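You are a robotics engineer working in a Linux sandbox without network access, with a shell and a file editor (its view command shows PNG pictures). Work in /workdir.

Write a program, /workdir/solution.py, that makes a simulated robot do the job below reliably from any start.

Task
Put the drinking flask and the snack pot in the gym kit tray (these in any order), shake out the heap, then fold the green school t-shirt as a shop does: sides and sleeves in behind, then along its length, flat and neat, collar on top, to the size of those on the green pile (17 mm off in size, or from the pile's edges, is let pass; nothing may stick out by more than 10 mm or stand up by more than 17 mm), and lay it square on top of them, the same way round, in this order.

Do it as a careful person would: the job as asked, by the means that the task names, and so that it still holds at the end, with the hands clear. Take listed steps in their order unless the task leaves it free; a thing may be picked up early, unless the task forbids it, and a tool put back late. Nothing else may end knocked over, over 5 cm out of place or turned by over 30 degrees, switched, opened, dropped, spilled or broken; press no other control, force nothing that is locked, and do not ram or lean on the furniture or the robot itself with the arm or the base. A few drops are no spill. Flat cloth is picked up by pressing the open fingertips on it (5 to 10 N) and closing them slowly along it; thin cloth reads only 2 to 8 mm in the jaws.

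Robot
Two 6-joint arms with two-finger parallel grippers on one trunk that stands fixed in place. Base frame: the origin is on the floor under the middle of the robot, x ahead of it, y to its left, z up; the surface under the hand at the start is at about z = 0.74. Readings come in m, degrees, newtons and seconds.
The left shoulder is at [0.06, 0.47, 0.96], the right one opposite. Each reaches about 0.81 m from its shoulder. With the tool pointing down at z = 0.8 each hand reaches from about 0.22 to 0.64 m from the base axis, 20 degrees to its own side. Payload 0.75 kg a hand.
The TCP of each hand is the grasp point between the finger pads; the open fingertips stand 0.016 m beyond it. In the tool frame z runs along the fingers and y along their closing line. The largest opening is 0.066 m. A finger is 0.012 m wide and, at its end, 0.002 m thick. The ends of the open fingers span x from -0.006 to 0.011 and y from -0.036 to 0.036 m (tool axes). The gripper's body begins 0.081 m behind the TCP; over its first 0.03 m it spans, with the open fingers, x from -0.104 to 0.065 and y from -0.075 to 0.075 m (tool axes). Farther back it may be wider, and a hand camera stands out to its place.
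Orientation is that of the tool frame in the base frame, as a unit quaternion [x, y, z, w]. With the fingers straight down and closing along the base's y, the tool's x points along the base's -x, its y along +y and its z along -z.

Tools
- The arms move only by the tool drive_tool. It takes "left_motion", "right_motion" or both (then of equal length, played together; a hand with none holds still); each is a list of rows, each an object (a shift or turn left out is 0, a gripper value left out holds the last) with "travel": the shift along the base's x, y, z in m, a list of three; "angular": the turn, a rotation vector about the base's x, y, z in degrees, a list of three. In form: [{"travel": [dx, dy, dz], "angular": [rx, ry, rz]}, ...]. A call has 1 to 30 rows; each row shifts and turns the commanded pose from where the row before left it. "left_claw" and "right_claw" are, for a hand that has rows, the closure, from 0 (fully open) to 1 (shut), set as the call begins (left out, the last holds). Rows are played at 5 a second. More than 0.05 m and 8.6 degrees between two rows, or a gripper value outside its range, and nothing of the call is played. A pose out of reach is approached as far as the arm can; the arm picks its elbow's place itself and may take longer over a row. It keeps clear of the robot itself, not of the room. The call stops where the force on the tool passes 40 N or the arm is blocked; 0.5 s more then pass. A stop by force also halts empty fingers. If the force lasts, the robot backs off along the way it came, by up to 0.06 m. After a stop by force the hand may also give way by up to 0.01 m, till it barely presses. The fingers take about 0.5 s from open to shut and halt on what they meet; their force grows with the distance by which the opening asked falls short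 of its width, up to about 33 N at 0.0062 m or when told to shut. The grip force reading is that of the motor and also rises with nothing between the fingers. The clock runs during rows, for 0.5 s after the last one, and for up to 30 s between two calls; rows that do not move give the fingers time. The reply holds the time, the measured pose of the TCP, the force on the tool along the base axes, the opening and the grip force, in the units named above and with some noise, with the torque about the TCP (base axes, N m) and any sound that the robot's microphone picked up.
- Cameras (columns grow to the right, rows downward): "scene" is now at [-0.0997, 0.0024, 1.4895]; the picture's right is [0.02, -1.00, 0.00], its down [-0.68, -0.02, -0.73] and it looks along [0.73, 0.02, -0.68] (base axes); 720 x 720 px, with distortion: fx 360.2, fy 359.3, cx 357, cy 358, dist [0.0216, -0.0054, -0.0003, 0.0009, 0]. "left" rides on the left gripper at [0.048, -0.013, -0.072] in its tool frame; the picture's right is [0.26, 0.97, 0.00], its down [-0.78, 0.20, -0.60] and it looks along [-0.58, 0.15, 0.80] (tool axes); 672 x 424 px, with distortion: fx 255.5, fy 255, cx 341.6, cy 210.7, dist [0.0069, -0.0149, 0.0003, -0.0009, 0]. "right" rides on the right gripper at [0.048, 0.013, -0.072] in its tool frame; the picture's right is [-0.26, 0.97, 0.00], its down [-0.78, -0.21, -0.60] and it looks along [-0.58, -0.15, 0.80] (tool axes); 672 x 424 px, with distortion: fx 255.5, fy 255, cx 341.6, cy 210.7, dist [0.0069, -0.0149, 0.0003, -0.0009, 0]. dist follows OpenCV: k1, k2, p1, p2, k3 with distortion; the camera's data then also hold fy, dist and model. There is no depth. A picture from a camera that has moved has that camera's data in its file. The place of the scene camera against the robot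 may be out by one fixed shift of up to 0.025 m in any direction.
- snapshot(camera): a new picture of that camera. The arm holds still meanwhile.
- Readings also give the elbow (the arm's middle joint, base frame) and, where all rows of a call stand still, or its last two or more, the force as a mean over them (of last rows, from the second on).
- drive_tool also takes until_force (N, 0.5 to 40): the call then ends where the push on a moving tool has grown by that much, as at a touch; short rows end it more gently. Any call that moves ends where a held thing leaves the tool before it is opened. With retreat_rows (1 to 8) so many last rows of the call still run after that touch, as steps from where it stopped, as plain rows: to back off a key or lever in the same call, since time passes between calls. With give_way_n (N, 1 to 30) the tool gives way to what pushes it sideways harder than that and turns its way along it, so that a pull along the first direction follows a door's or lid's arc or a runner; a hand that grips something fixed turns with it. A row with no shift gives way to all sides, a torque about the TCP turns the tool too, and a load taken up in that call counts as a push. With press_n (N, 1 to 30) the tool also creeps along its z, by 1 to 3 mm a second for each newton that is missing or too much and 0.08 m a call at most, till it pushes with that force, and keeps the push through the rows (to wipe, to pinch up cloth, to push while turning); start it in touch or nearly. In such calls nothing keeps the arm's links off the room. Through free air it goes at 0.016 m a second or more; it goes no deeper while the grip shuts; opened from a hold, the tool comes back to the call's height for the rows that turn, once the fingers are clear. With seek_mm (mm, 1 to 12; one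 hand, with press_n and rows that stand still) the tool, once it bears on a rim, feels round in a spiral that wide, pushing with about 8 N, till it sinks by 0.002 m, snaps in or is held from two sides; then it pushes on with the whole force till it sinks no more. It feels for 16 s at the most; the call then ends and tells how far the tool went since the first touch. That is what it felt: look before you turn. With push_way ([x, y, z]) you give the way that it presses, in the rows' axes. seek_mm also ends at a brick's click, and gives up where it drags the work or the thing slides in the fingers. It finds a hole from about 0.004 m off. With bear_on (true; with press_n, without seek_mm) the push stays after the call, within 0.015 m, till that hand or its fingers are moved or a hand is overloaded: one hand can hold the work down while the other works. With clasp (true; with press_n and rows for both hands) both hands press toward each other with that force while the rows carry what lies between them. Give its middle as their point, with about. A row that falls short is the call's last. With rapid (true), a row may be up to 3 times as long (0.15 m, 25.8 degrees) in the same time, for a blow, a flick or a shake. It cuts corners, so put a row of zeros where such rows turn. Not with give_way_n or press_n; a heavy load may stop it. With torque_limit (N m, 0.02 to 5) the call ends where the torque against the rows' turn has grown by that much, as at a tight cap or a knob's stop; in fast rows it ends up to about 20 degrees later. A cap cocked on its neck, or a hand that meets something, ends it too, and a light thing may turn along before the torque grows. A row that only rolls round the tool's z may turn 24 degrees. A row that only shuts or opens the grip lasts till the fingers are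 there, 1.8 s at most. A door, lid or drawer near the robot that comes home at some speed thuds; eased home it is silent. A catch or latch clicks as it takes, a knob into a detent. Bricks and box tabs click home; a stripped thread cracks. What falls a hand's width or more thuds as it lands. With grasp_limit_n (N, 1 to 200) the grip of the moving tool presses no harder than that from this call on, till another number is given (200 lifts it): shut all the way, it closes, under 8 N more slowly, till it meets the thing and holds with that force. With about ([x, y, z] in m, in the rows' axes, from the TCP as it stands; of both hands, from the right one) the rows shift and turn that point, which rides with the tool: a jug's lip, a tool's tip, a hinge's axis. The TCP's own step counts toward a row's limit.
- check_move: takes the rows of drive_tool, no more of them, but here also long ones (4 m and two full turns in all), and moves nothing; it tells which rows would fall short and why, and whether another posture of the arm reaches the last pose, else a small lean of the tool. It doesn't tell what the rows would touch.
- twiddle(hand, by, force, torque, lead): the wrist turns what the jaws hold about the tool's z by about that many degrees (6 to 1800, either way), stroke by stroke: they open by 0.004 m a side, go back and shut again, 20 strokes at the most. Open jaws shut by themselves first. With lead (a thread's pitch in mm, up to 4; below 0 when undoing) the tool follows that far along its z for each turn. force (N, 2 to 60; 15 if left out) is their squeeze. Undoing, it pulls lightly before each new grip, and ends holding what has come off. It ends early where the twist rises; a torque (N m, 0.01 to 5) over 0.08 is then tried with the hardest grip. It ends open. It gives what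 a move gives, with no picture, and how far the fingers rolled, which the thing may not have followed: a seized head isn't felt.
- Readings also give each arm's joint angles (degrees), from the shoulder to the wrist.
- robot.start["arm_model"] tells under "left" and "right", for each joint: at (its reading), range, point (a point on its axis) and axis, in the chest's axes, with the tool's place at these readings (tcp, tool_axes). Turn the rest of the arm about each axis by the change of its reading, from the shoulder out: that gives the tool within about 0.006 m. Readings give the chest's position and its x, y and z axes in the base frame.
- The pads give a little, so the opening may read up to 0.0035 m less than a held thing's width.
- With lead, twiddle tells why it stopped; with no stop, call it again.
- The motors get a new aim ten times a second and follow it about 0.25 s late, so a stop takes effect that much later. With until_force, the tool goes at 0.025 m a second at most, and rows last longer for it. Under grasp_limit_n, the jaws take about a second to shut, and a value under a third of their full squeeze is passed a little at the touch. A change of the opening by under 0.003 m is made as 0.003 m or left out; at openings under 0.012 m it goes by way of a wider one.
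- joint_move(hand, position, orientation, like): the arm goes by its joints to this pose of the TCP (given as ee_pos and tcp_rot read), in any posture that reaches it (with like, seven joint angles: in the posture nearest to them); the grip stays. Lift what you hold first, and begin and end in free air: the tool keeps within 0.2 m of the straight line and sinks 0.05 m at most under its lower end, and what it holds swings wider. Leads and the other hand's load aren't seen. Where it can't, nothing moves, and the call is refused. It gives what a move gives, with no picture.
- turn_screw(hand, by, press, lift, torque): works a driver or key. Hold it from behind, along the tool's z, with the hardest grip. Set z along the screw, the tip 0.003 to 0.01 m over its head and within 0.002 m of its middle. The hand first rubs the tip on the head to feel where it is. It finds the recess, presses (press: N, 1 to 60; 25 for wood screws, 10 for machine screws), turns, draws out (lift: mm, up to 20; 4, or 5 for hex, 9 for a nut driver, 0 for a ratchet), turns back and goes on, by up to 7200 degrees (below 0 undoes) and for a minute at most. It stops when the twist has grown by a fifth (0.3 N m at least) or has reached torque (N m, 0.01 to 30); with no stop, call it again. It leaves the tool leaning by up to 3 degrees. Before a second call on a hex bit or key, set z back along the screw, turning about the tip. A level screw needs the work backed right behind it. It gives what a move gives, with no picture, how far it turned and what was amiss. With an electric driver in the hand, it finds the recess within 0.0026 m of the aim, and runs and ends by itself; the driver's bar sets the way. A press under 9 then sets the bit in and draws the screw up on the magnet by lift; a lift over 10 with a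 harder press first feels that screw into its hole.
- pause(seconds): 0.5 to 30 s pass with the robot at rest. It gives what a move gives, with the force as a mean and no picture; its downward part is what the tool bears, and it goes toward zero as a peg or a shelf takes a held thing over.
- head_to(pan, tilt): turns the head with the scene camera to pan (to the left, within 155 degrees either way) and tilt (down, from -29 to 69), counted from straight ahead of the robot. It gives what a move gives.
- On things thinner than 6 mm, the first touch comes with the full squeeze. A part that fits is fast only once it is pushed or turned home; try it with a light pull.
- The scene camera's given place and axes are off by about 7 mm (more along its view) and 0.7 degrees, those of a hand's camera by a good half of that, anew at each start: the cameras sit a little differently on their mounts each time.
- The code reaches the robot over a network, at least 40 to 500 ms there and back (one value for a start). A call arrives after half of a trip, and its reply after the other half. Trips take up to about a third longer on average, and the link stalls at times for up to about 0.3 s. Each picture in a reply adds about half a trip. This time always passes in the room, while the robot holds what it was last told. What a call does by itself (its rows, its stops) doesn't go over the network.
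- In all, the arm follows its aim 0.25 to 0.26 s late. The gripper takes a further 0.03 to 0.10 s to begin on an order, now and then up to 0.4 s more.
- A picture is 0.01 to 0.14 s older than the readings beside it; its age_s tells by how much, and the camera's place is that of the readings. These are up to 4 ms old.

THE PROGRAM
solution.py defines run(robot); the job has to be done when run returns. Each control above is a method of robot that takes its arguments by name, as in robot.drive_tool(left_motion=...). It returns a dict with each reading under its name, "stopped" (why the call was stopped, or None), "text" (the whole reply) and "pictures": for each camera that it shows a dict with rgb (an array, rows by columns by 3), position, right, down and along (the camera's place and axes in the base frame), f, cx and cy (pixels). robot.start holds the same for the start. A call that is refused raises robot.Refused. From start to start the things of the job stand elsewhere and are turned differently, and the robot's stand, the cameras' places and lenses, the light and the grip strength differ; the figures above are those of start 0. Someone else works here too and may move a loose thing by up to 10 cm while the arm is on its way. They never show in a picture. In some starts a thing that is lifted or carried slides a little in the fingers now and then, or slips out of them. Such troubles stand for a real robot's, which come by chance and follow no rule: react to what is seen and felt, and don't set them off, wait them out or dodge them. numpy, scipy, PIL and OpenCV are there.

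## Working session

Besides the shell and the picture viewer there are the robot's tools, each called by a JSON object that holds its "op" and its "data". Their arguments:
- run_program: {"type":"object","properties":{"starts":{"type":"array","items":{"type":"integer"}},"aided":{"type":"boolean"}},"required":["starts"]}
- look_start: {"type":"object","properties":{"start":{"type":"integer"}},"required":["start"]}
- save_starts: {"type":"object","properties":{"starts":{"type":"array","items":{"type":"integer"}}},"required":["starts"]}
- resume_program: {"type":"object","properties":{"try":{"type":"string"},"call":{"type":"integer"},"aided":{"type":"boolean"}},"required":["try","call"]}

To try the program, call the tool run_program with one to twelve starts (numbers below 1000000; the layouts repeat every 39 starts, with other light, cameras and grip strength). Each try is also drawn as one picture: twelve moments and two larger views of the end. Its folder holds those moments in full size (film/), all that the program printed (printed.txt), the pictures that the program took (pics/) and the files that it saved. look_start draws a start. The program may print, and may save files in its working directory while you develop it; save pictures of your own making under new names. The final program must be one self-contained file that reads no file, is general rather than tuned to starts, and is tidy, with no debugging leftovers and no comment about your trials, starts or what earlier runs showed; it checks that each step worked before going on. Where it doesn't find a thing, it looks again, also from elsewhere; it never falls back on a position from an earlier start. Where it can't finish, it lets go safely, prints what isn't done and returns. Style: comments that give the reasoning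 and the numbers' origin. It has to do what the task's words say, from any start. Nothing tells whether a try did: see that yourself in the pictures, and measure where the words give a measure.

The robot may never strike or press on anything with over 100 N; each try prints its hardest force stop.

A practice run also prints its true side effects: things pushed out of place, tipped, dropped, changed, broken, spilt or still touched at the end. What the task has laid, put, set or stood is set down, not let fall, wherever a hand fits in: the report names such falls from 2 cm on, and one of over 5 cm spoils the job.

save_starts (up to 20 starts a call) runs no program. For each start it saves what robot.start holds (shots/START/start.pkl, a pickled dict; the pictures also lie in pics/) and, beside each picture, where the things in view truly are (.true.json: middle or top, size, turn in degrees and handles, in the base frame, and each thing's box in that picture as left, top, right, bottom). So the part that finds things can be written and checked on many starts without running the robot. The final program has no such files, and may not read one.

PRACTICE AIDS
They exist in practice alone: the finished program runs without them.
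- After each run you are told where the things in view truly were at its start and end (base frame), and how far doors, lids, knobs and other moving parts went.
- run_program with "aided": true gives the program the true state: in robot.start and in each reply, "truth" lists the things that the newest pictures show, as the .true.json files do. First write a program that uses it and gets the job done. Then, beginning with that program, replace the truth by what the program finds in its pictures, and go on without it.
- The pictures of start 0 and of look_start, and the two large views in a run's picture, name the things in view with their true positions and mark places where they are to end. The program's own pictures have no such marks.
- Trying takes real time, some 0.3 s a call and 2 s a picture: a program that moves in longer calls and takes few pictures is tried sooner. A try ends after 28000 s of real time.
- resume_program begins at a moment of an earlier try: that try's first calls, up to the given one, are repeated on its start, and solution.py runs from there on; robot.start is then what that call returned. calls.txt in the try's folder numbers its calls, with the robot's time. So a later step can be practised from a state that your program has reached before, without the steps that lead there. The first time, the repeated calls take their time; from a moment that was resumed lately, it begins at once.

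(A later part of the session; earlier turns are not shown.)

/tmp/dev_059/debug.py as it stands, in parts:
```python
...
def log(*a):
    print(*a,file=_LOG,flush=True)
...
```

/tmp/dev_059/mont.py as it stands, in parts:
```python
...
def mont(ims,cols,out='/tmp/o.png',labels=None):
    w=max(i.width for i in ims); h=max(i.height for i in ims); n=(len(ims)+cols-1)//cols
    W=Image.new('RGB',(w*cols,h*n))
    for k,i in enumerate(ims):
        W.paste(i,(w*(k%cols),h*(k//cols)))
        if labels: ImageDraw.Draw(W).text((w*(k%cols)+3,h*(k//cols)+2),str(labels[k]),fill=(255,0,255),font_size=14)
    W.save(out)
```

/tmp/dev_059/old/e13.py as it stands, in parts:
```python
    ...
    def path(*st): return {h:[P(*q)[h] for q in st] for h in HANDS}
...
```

View /tmp/p1.png

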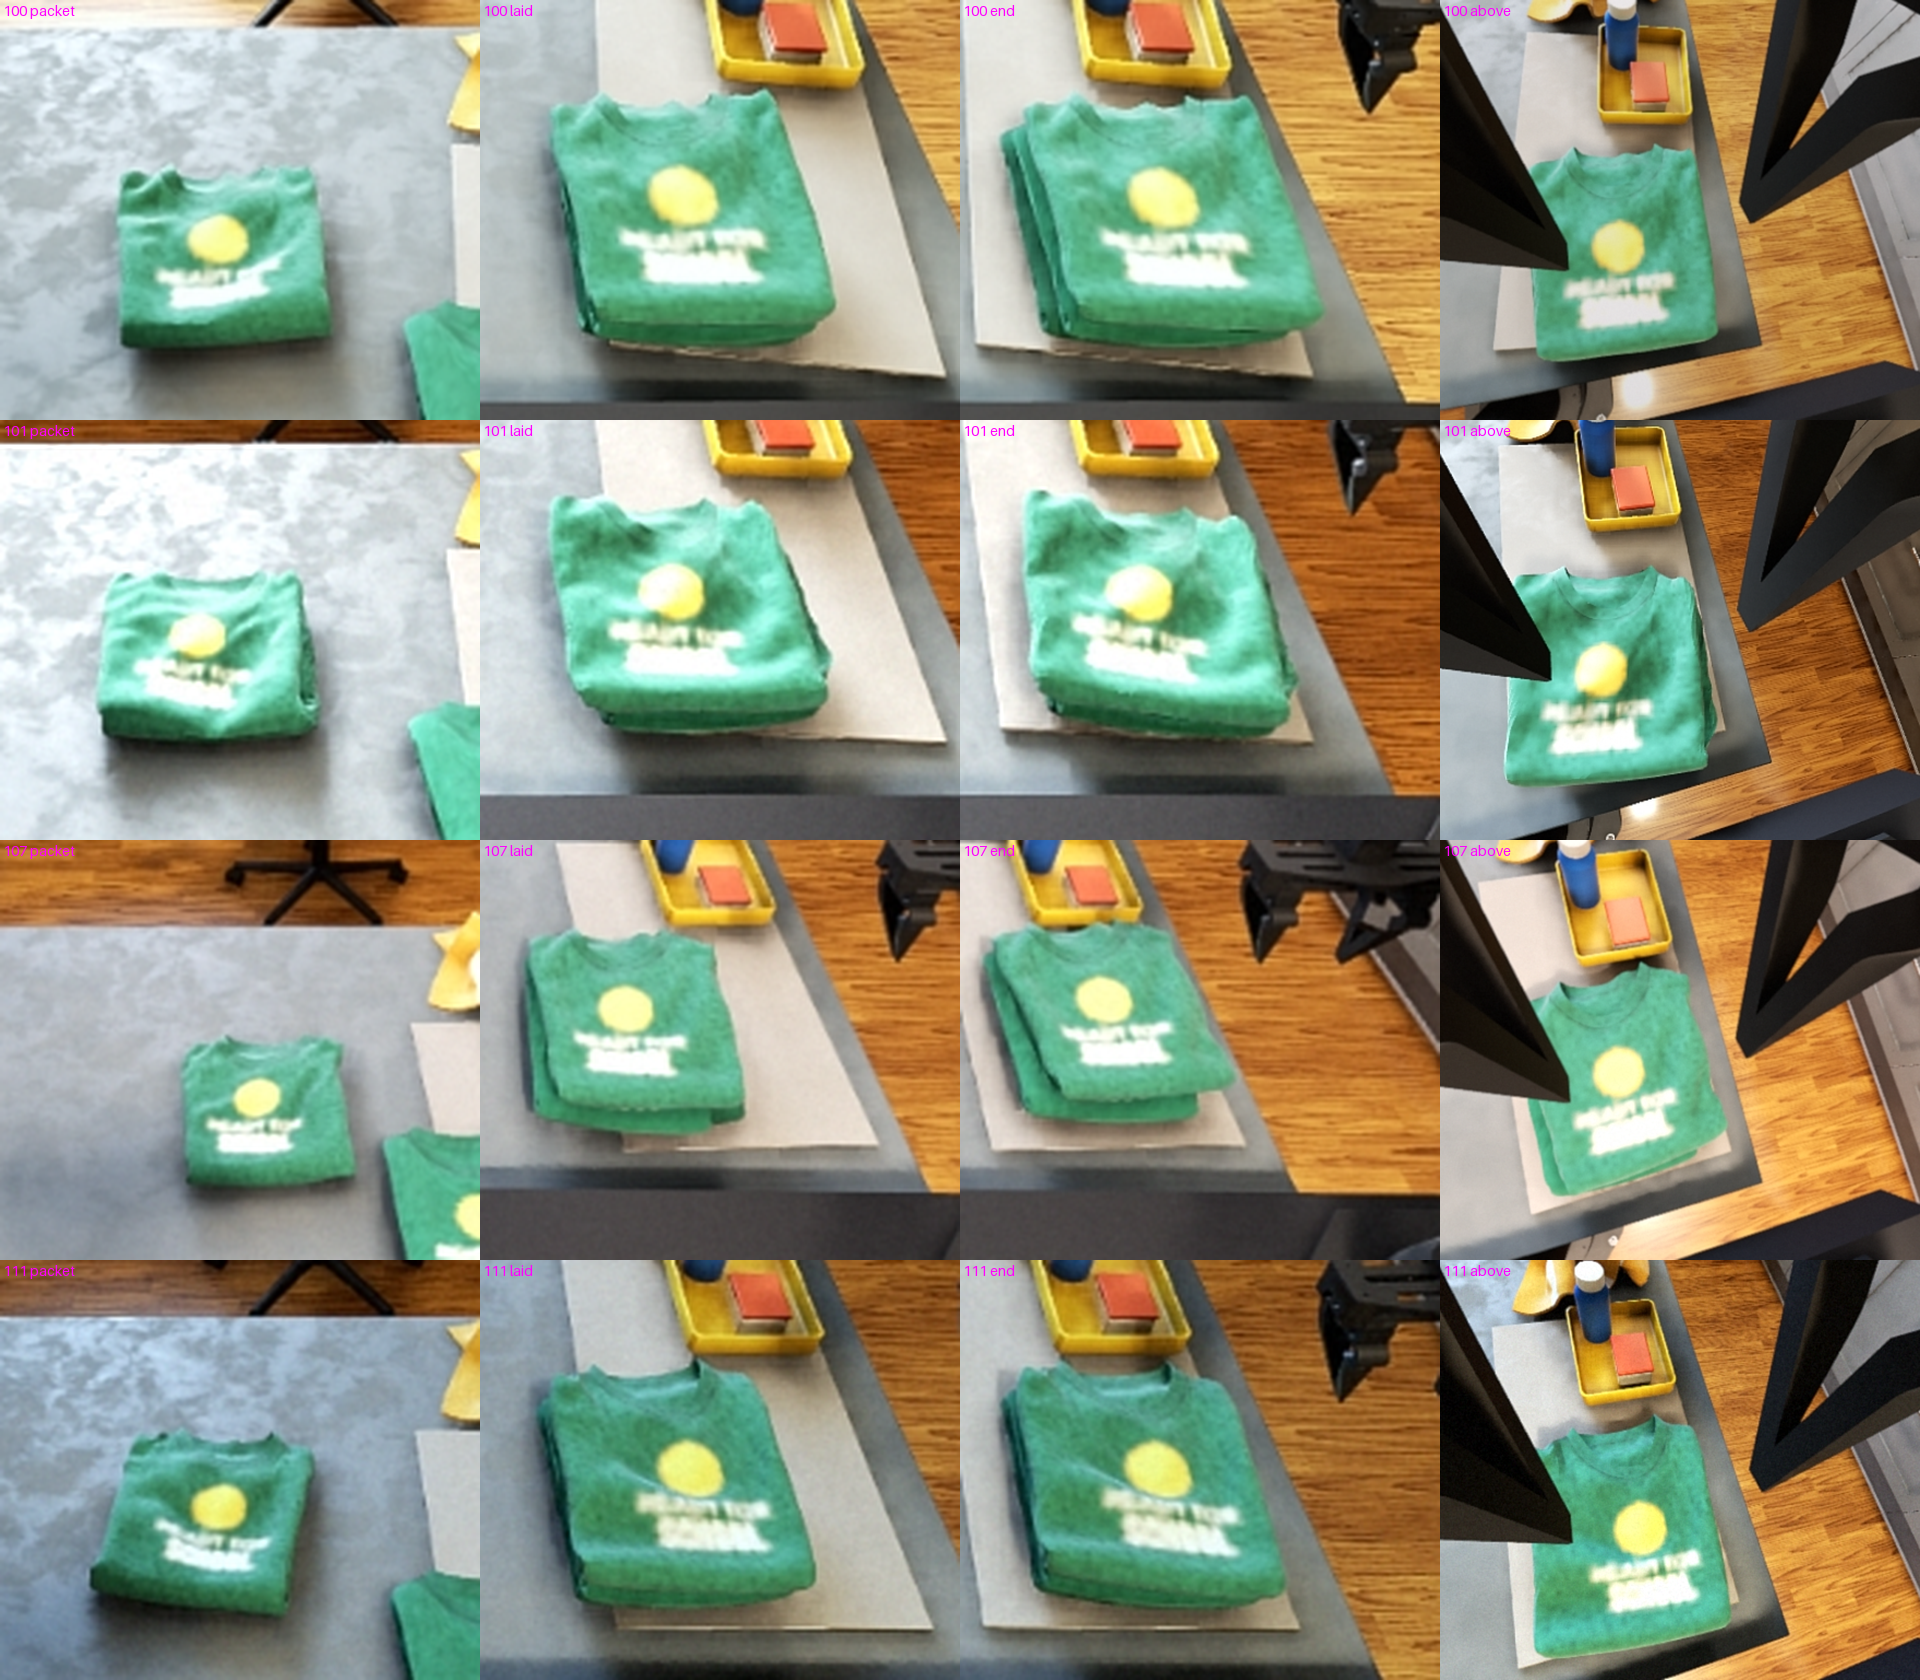

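View /tmp/p2.png

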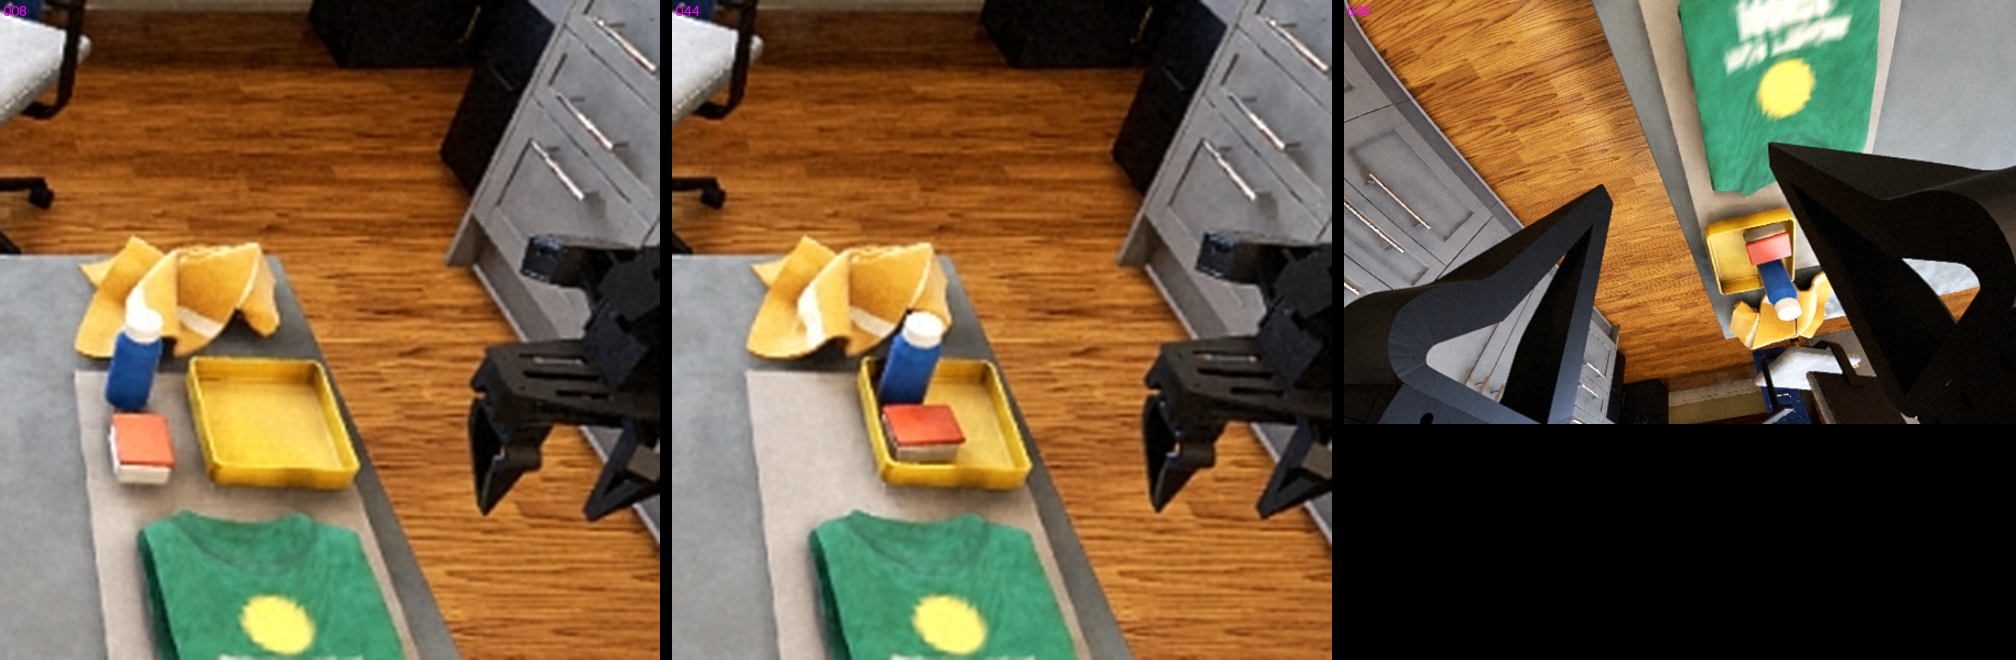

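```bash
cd /workdir/runs; for s in 100 107 102 103 104 105 106 108 109 111 101; do echo == $s; grep -h -A1 '\] push_pile' 059_start$s/log.txt | grep '^\[' | grep -v '0.5[12]. *0.9[56]' | cut -c7-110; done
```

```text
== 100
255.5] push_pile    R [ 0.363 -0.418  0.762] e=[-4 -3  7] l=26 F=[3 0 3] w=66.0
258.4] press        R [ 0.363 -0.418  0.751] e=[-5 -2 -4] l=26 F=[ 0 -2  7] w=65.7
262.5] push_pile    R [ 0.367 -0.319  0.764] e=[  0 -15   3] l=26 F=[-3 -8 11] w=66.0
304.3] push_pile    R [ 0.355 -0.094  0.758] e=[-6 -3  3] l=25 F=[5 6 0] w=66.0
307.3] press        R [ 0.355 -0.093  0.745] e=[ -5  -3 -10] l=24 F=[0 1 7] w=66.0
311.4] push_pile    R [ 0.349 -0.196  0.761] e=[-11   3  -5] l=25 F=[ 6 13  0] w=66.0
== 107
315.3] push_pile    R [ 0.37  -0.429  0.763] e=[-2  0  8] l=26 F=[ 2 -1  3] w=66.0
318.1] press        R [ 0.369 -0.428  0.751] e=[-3  0 -4] l=26 F=[0 0 4] w=66.0
322.0] push_pile    R [ 0.378 -0.35   0.767] e=[0 0 0] l=26 F=[3 0 3] w=66.0 stopped in row 16 (right ha
329.8] push_pile    R [ 0.375 -0.365  0.759] e=[ 2 -2  4] l=25 F=[2 0 4] w=66.0
332.6] press        R [ 0.374 -0.365  0.747] e=[ 1 -1 -8] l=25 F=[-4 -1 10] w=65.5
335.9] push_pile    R [ 0.378 -0.323  0.758] e=[0 0 0] l=25 F=[ 5  0 -1] w=66.0 stopped in row 12 (right
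376.3] push_pile    R [ 0.379 -0.077  0.757] e=[-1 -2  2] l=25 F=[2 3 3] w=65.7
379.1] press        R [ 0.378 -0.079  0.739] e=[ -2  -4 -16] l=25 F=[ -8 -11  10] w=65.3
383.7] push_pile    R [ 0.373 -0.213  0.751] e=[ -6  -1 -10] l=26 F=[ 8 11 -6] w=65.7
391.9] push_pile    R [ 0.392 -0.455  0.758] e=[ 0 -2  3] l=25 F=[ 2 -2  3] w=65.7
394.7] press        R [ 0.392 -0.455  0.746] e=[-1 -2 -9] l=25 F=[ 2 -1  5] w=65.7
397.8] push_pile    R [ 0.391 -0.41   0.755] e=[-1 -5  0] l=25 F=[ 5 -2  0] w=65.5
== 102
374.4] push_pile    R [ 0.383 -0.441  0.76 ] e=[1 1 5] l=26 F=[2 0 3] w=65.9
377.1] press        R [ 0.382 -0.441  0.749] e=[ 0  1 -6] l=26 F=[-1 -1  9] w=65.8
381.4] push_pile    R [ 0.378 -0.306  0.758] e=[-4 -2 -1] l=26 F=[-5 -2  5] w=65.9
420.5] push_pile    R [ 0.371 -0.088  0.759] e=[-2  0  4] l=25 F=[4 5 0] w=65.9
423.2] press        R [ 0.371 -0.089  0.742] e=[ -2  -1 -13] l=25 F=[-2 -4  8] w=65.9
427.8] push_pile    R [ 0.367 -0.228  0.755] e=[-6 -3 -8] l=25 F=[ 8 11 -6] w=65.9
== 103
214.9] push_pile    R [ 0.38  -0.432  0.762] e=[0 0 7] l=26 F=[3 0 4] w=65.7
217.7] press        R [ 0.379 -0.432  0.749] e=[-1  0 -6] l=26 F=[ 1 -1  4] w=65.7
221.8] push_pile    R [ 0.381 -0.313  0.761] e=[ 2 -8  2] l=26 F=[-4 -7  6] w=65.8
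259.6] push_pile    R [ 0.384 -0.086  0.754] e=[-2  0 -1] l=25 F=[2 4 2] w=65.8
262.3] press        R [ 0.385 -0.086  0.741] e=[ -1   0 -14] l=25 F=[-6 -5 10] w=65.5
266.6] push_pile    R [ 0.38  -0.215  0.752] e=[ -6   0 -10] l=25 F=[ 8 11 -6] w=65.8
== 104
281.1] push_pile    R [ 0.383 -0.434  0.762] e=[-2 -4  7] l=26 F=[1 0 3] w=65.5
283.9] press        R [ 0.383 -0.433  0.75 ] e=[-3 -4 -5] l=26 F=[ 2 -1  4] w=65.5
288.2] push_pile    R [ 0.378 -0.311  0.758] e=[-7 -6 -2] l=26 F=[-7 -2  3] w=65.5
329.9] push_pile    R [ 0.384 -0.105  0.76 ] e=[-6 -3  5] l=24 F=[1 2 3] w=65.5
332.8] press        R [ 0.384 -0.106  0.746] e=[-7 -4 -9] l=25 F=[ 0  1 10] w=65.8
337.0] push_pile    R [ 0.379 -0.216  0.757] e=[-11  -3 -11] l=25 F=[ 9 12 -6] w=65.5
== 105
211.1] push_pile    R [ 0.392 -0.419  0.761] e=[1 1 6] l=26 F=[ 2 -1  3] w=66.0
213.9] press        R [ 0.392 -0.419  0.752] e=[ 1  1 -3] l=26 F=[-1 -1  8] w=65.5
217.9] push_pile    R [ 0.395 -0.318  0.764] e=[  4 -13   2] l=26 F=[ -6 -11  13] w=66.0
258.4] push_pile    R [ 0.386 -0.092  0.749] e=[ 0 -2 -6] l=25 F=[ 6  9 -1] w=65.8
261.2] press        R [ 0.386 -0.092  0.741] e=[  0  -2 -14] l=25 F=[ -9 -11   8] w=66.0
265.4] push_pile    R [ 0.381 -0.202  0.753] e=[-5  1 -9] l=25 F=[ 9 11 -5] w=65.8
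== 106
211.1] push_pile    R [ 0.384 -0.432  0.763] e=[1 1 8] l=25 F=[ 2 -1  4] w=66.1
213.7] press        R [ 0.383 -0.432  0.75 ] e=[ 0  2 -5] l=25 F=[ 0 -1  4] w=66.1
217.8] push_pile    R [ 0.386 -0.314  0.762] e=[ 3 -9  2] l=25 F=[-6 -7  9] w=66.1
255.3] push_pile    R [ 0.392 -0.095  0.76 ] e=[ 0 -1  5] l=25 F=[2 2 3] w=66.1
258.0] press        R [ 0.391 -0.096  0.742] e=[ -1  -2 -13] l=25 F=[ -8 -10  10] w=66.1
262.3] push_pile    R [ 0.387 -0.216  0.753] e=[ -5   1 -10] l=26 F=[ 8 11 -7] w=66.1
== 108
231.1] push_pile    R [ 0.369 -0.414  0.762] e=[-3  0  7] l=26 F=[2 0 3] w=65.9
233.9] press        R [ 0.368 -0.415  0.752] e=[-3  0 -3] l=26 F=[-1  0 10] w=65.5
237.8] push_pile    R [ 0.37  -0.315  0.763] e=[ -1 -10   1] l=25 F=[-3 -7  8] w=65.9
277.9] push_pile    R [ 0.359 -0.086  0.751] e=[-6 -1 -4] l=25 F=[ 4  7 -1] w=65.9
280.7] press        R [ 0.36  -0.086  0.742] e=[ -5  -1 -13] l=25 F=[-6 -8 10] w=65.9
284.9] push_pile    R [ 0.354 -0.194  0.755] e=[-11   3  -7] l=25 F=[ 7 10 -2] w=65.9
== 109
220.8] push_pile    R [ 0.372 -0.432  0.761] e=[-2 -1  6] l=26 F=[2 0 4] w=66.0
223.5] press        R [ 0.371 -0.432  0.749] e=[-3 -1 -6] l=26 F=[ 1 -1  4] w=66.0
227.6] push_pile    R [ 0.374 -0.313  0.762] e=[-1 -9  2] l=26 F=[-5 -6  8] w=66.0
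264.9] push_pile    R [ 0.362 -0.09   0.755] e=[-4 -2  0] l=25 F=[4 5 1] w=66.0
267.6] press        R [ 0.362 -0.09   0.741] e=[ -5  -2 -14] l=24 F=[-6 -5  9] w=65.7
271.9] push_pile    R [ 0.358 -0.215  0.754] e=[-8 -1 -8] l=25 F=[ 7 11 -5] w=66.0
== 111
203.6] push_pile    R [ 0.384 -0.423  0.762] e=[-1 -1  7] l=26 F=[ 3 -1  3] w=65.9
206.2] press        R [ 0.383 -0.423  0.749] e=[-2  0 -6] l=26 F=[1 0 5] w=65.9
210.0] push_pile    R [ 0.379 -0.309  0.759] e=[-6 -4  0] l=26 F=[-5 -4  4] w=65.9
246.0] push_pile    R [ 0.38  -0.095  0.76 ] e=[-3 -1  5] l=24 F=[2 2 3] w=65.9
248.6] press        R [ 0.379 -0.096  0.745] e=[ -3  -2 -10] l=24 F=[-4 -4  8] w=65.9
252.6] push_pile    R [ 0.376 -0.207  0.756] e=[ -7  -1 -10] l=25 F=[ 9 10 -5] w=65.9
== 101
236.3] push_pile    R [ 0.385 -0.425  0.761] e=[-1 -1  6] l=26 F=[ 3 -1  3] w=65.5
239.0] press        R [ 0.384 -0.424  0.752] e=[-1 -1 -3] l=26 F=[-2 -1  8] w=65.1
242.9] push_pile    R [ 0.39  -0.319  0.764] e=[  4 -15   2] l=26 F=[-4 -8 11] w=65.5
303.7] push_pile    R [ 0.38  -0.091  0.753] e=[-3  0 -2] l=25 F=[5 6 2] w=65.9
306.3] press        R [ 0.379 -0.093  0.741] e=[ -4  -2 -14] l=25 F=[-4 -6  9] w=65.9
310.4] push_pile    R [ 0.376 -0.204  0.756] e=[-7  2 -6] l=25 F=[ 9 12 -3] w=65.9
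458.1] push_pile    R [ 0.382 -0.424  0.762] e=[-1 -1  7] l=26 F=[ 2 -1  3] w=65.7
460.7] press        R [ 0.382 -0.424  0.751] e=[-2  0 -4] l=26 F=[-1 -3 10] w=65.1
464.6] push_pile    R [ 0.386 -0.317  0.762] e=[  3 -13   1] l=26 F=[-6 -8 10] w=65.7
501.7] push_pile    R [ 0.368 -0.099  0.746] e=[-5 -3 -9] l=26 F=[10 14 -5] w=65.9
504.4] press        R [ 0.37  -0.097  0.742] e=[ -3  -1 -13] l=25 F=[ -7 -10   9] w=65.9
508.4] push_pile    R [ 0.365 -0.203  0.755] e=[-8  4 -8] l=25 F=[ 7 11 -3] w=65.9
```

```bash
cd /workdir/runs; python3 - <<'E'
import sys,re,glob; sys.path.insert(0,'/workdir/dev')
from off import *
ims=[];L=[]
for s in (107,100,102):
    d='059_start%d'%s; log=open(d+'/log.txt').read()
    fs=re.findall(r'pic (\d+_scene.png)[^\n]*\n(?:  sun[^\n]*\n)?(SLID|CHECK|  locate pile)',log)
    for f,k in fs[1:]:
        ims.append(Image.open(d+'/pics/'+f).convert('RGB').crop((370,330,590,500)).resize((660,510),Image.LANCZOS)); L.append('%d %s %s'%(s,f[:3],k))
mont(ims,3,'/tmp/p.png',L); print(len(ims)); print(sorted(glob.glob('059_start100/film/*')))
E
```

```text
14
['059_start100/film/00_0s.png', '059_start100/film/01_40s.png', '059_start100/film/02_65s.png', '059_start100/film/03_102s.png', '059_start100/film/04_131s.png', '059_start100/film/05_163s.png', '059_start100/film/06_224s.png', '059_start100/film/07_250s.png', '059_start100/film/08_266s.png', '059_start100/film/09_287s.png', '059_start100/film/10_299s.png', '059_start100/film/11_322s.png']
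```

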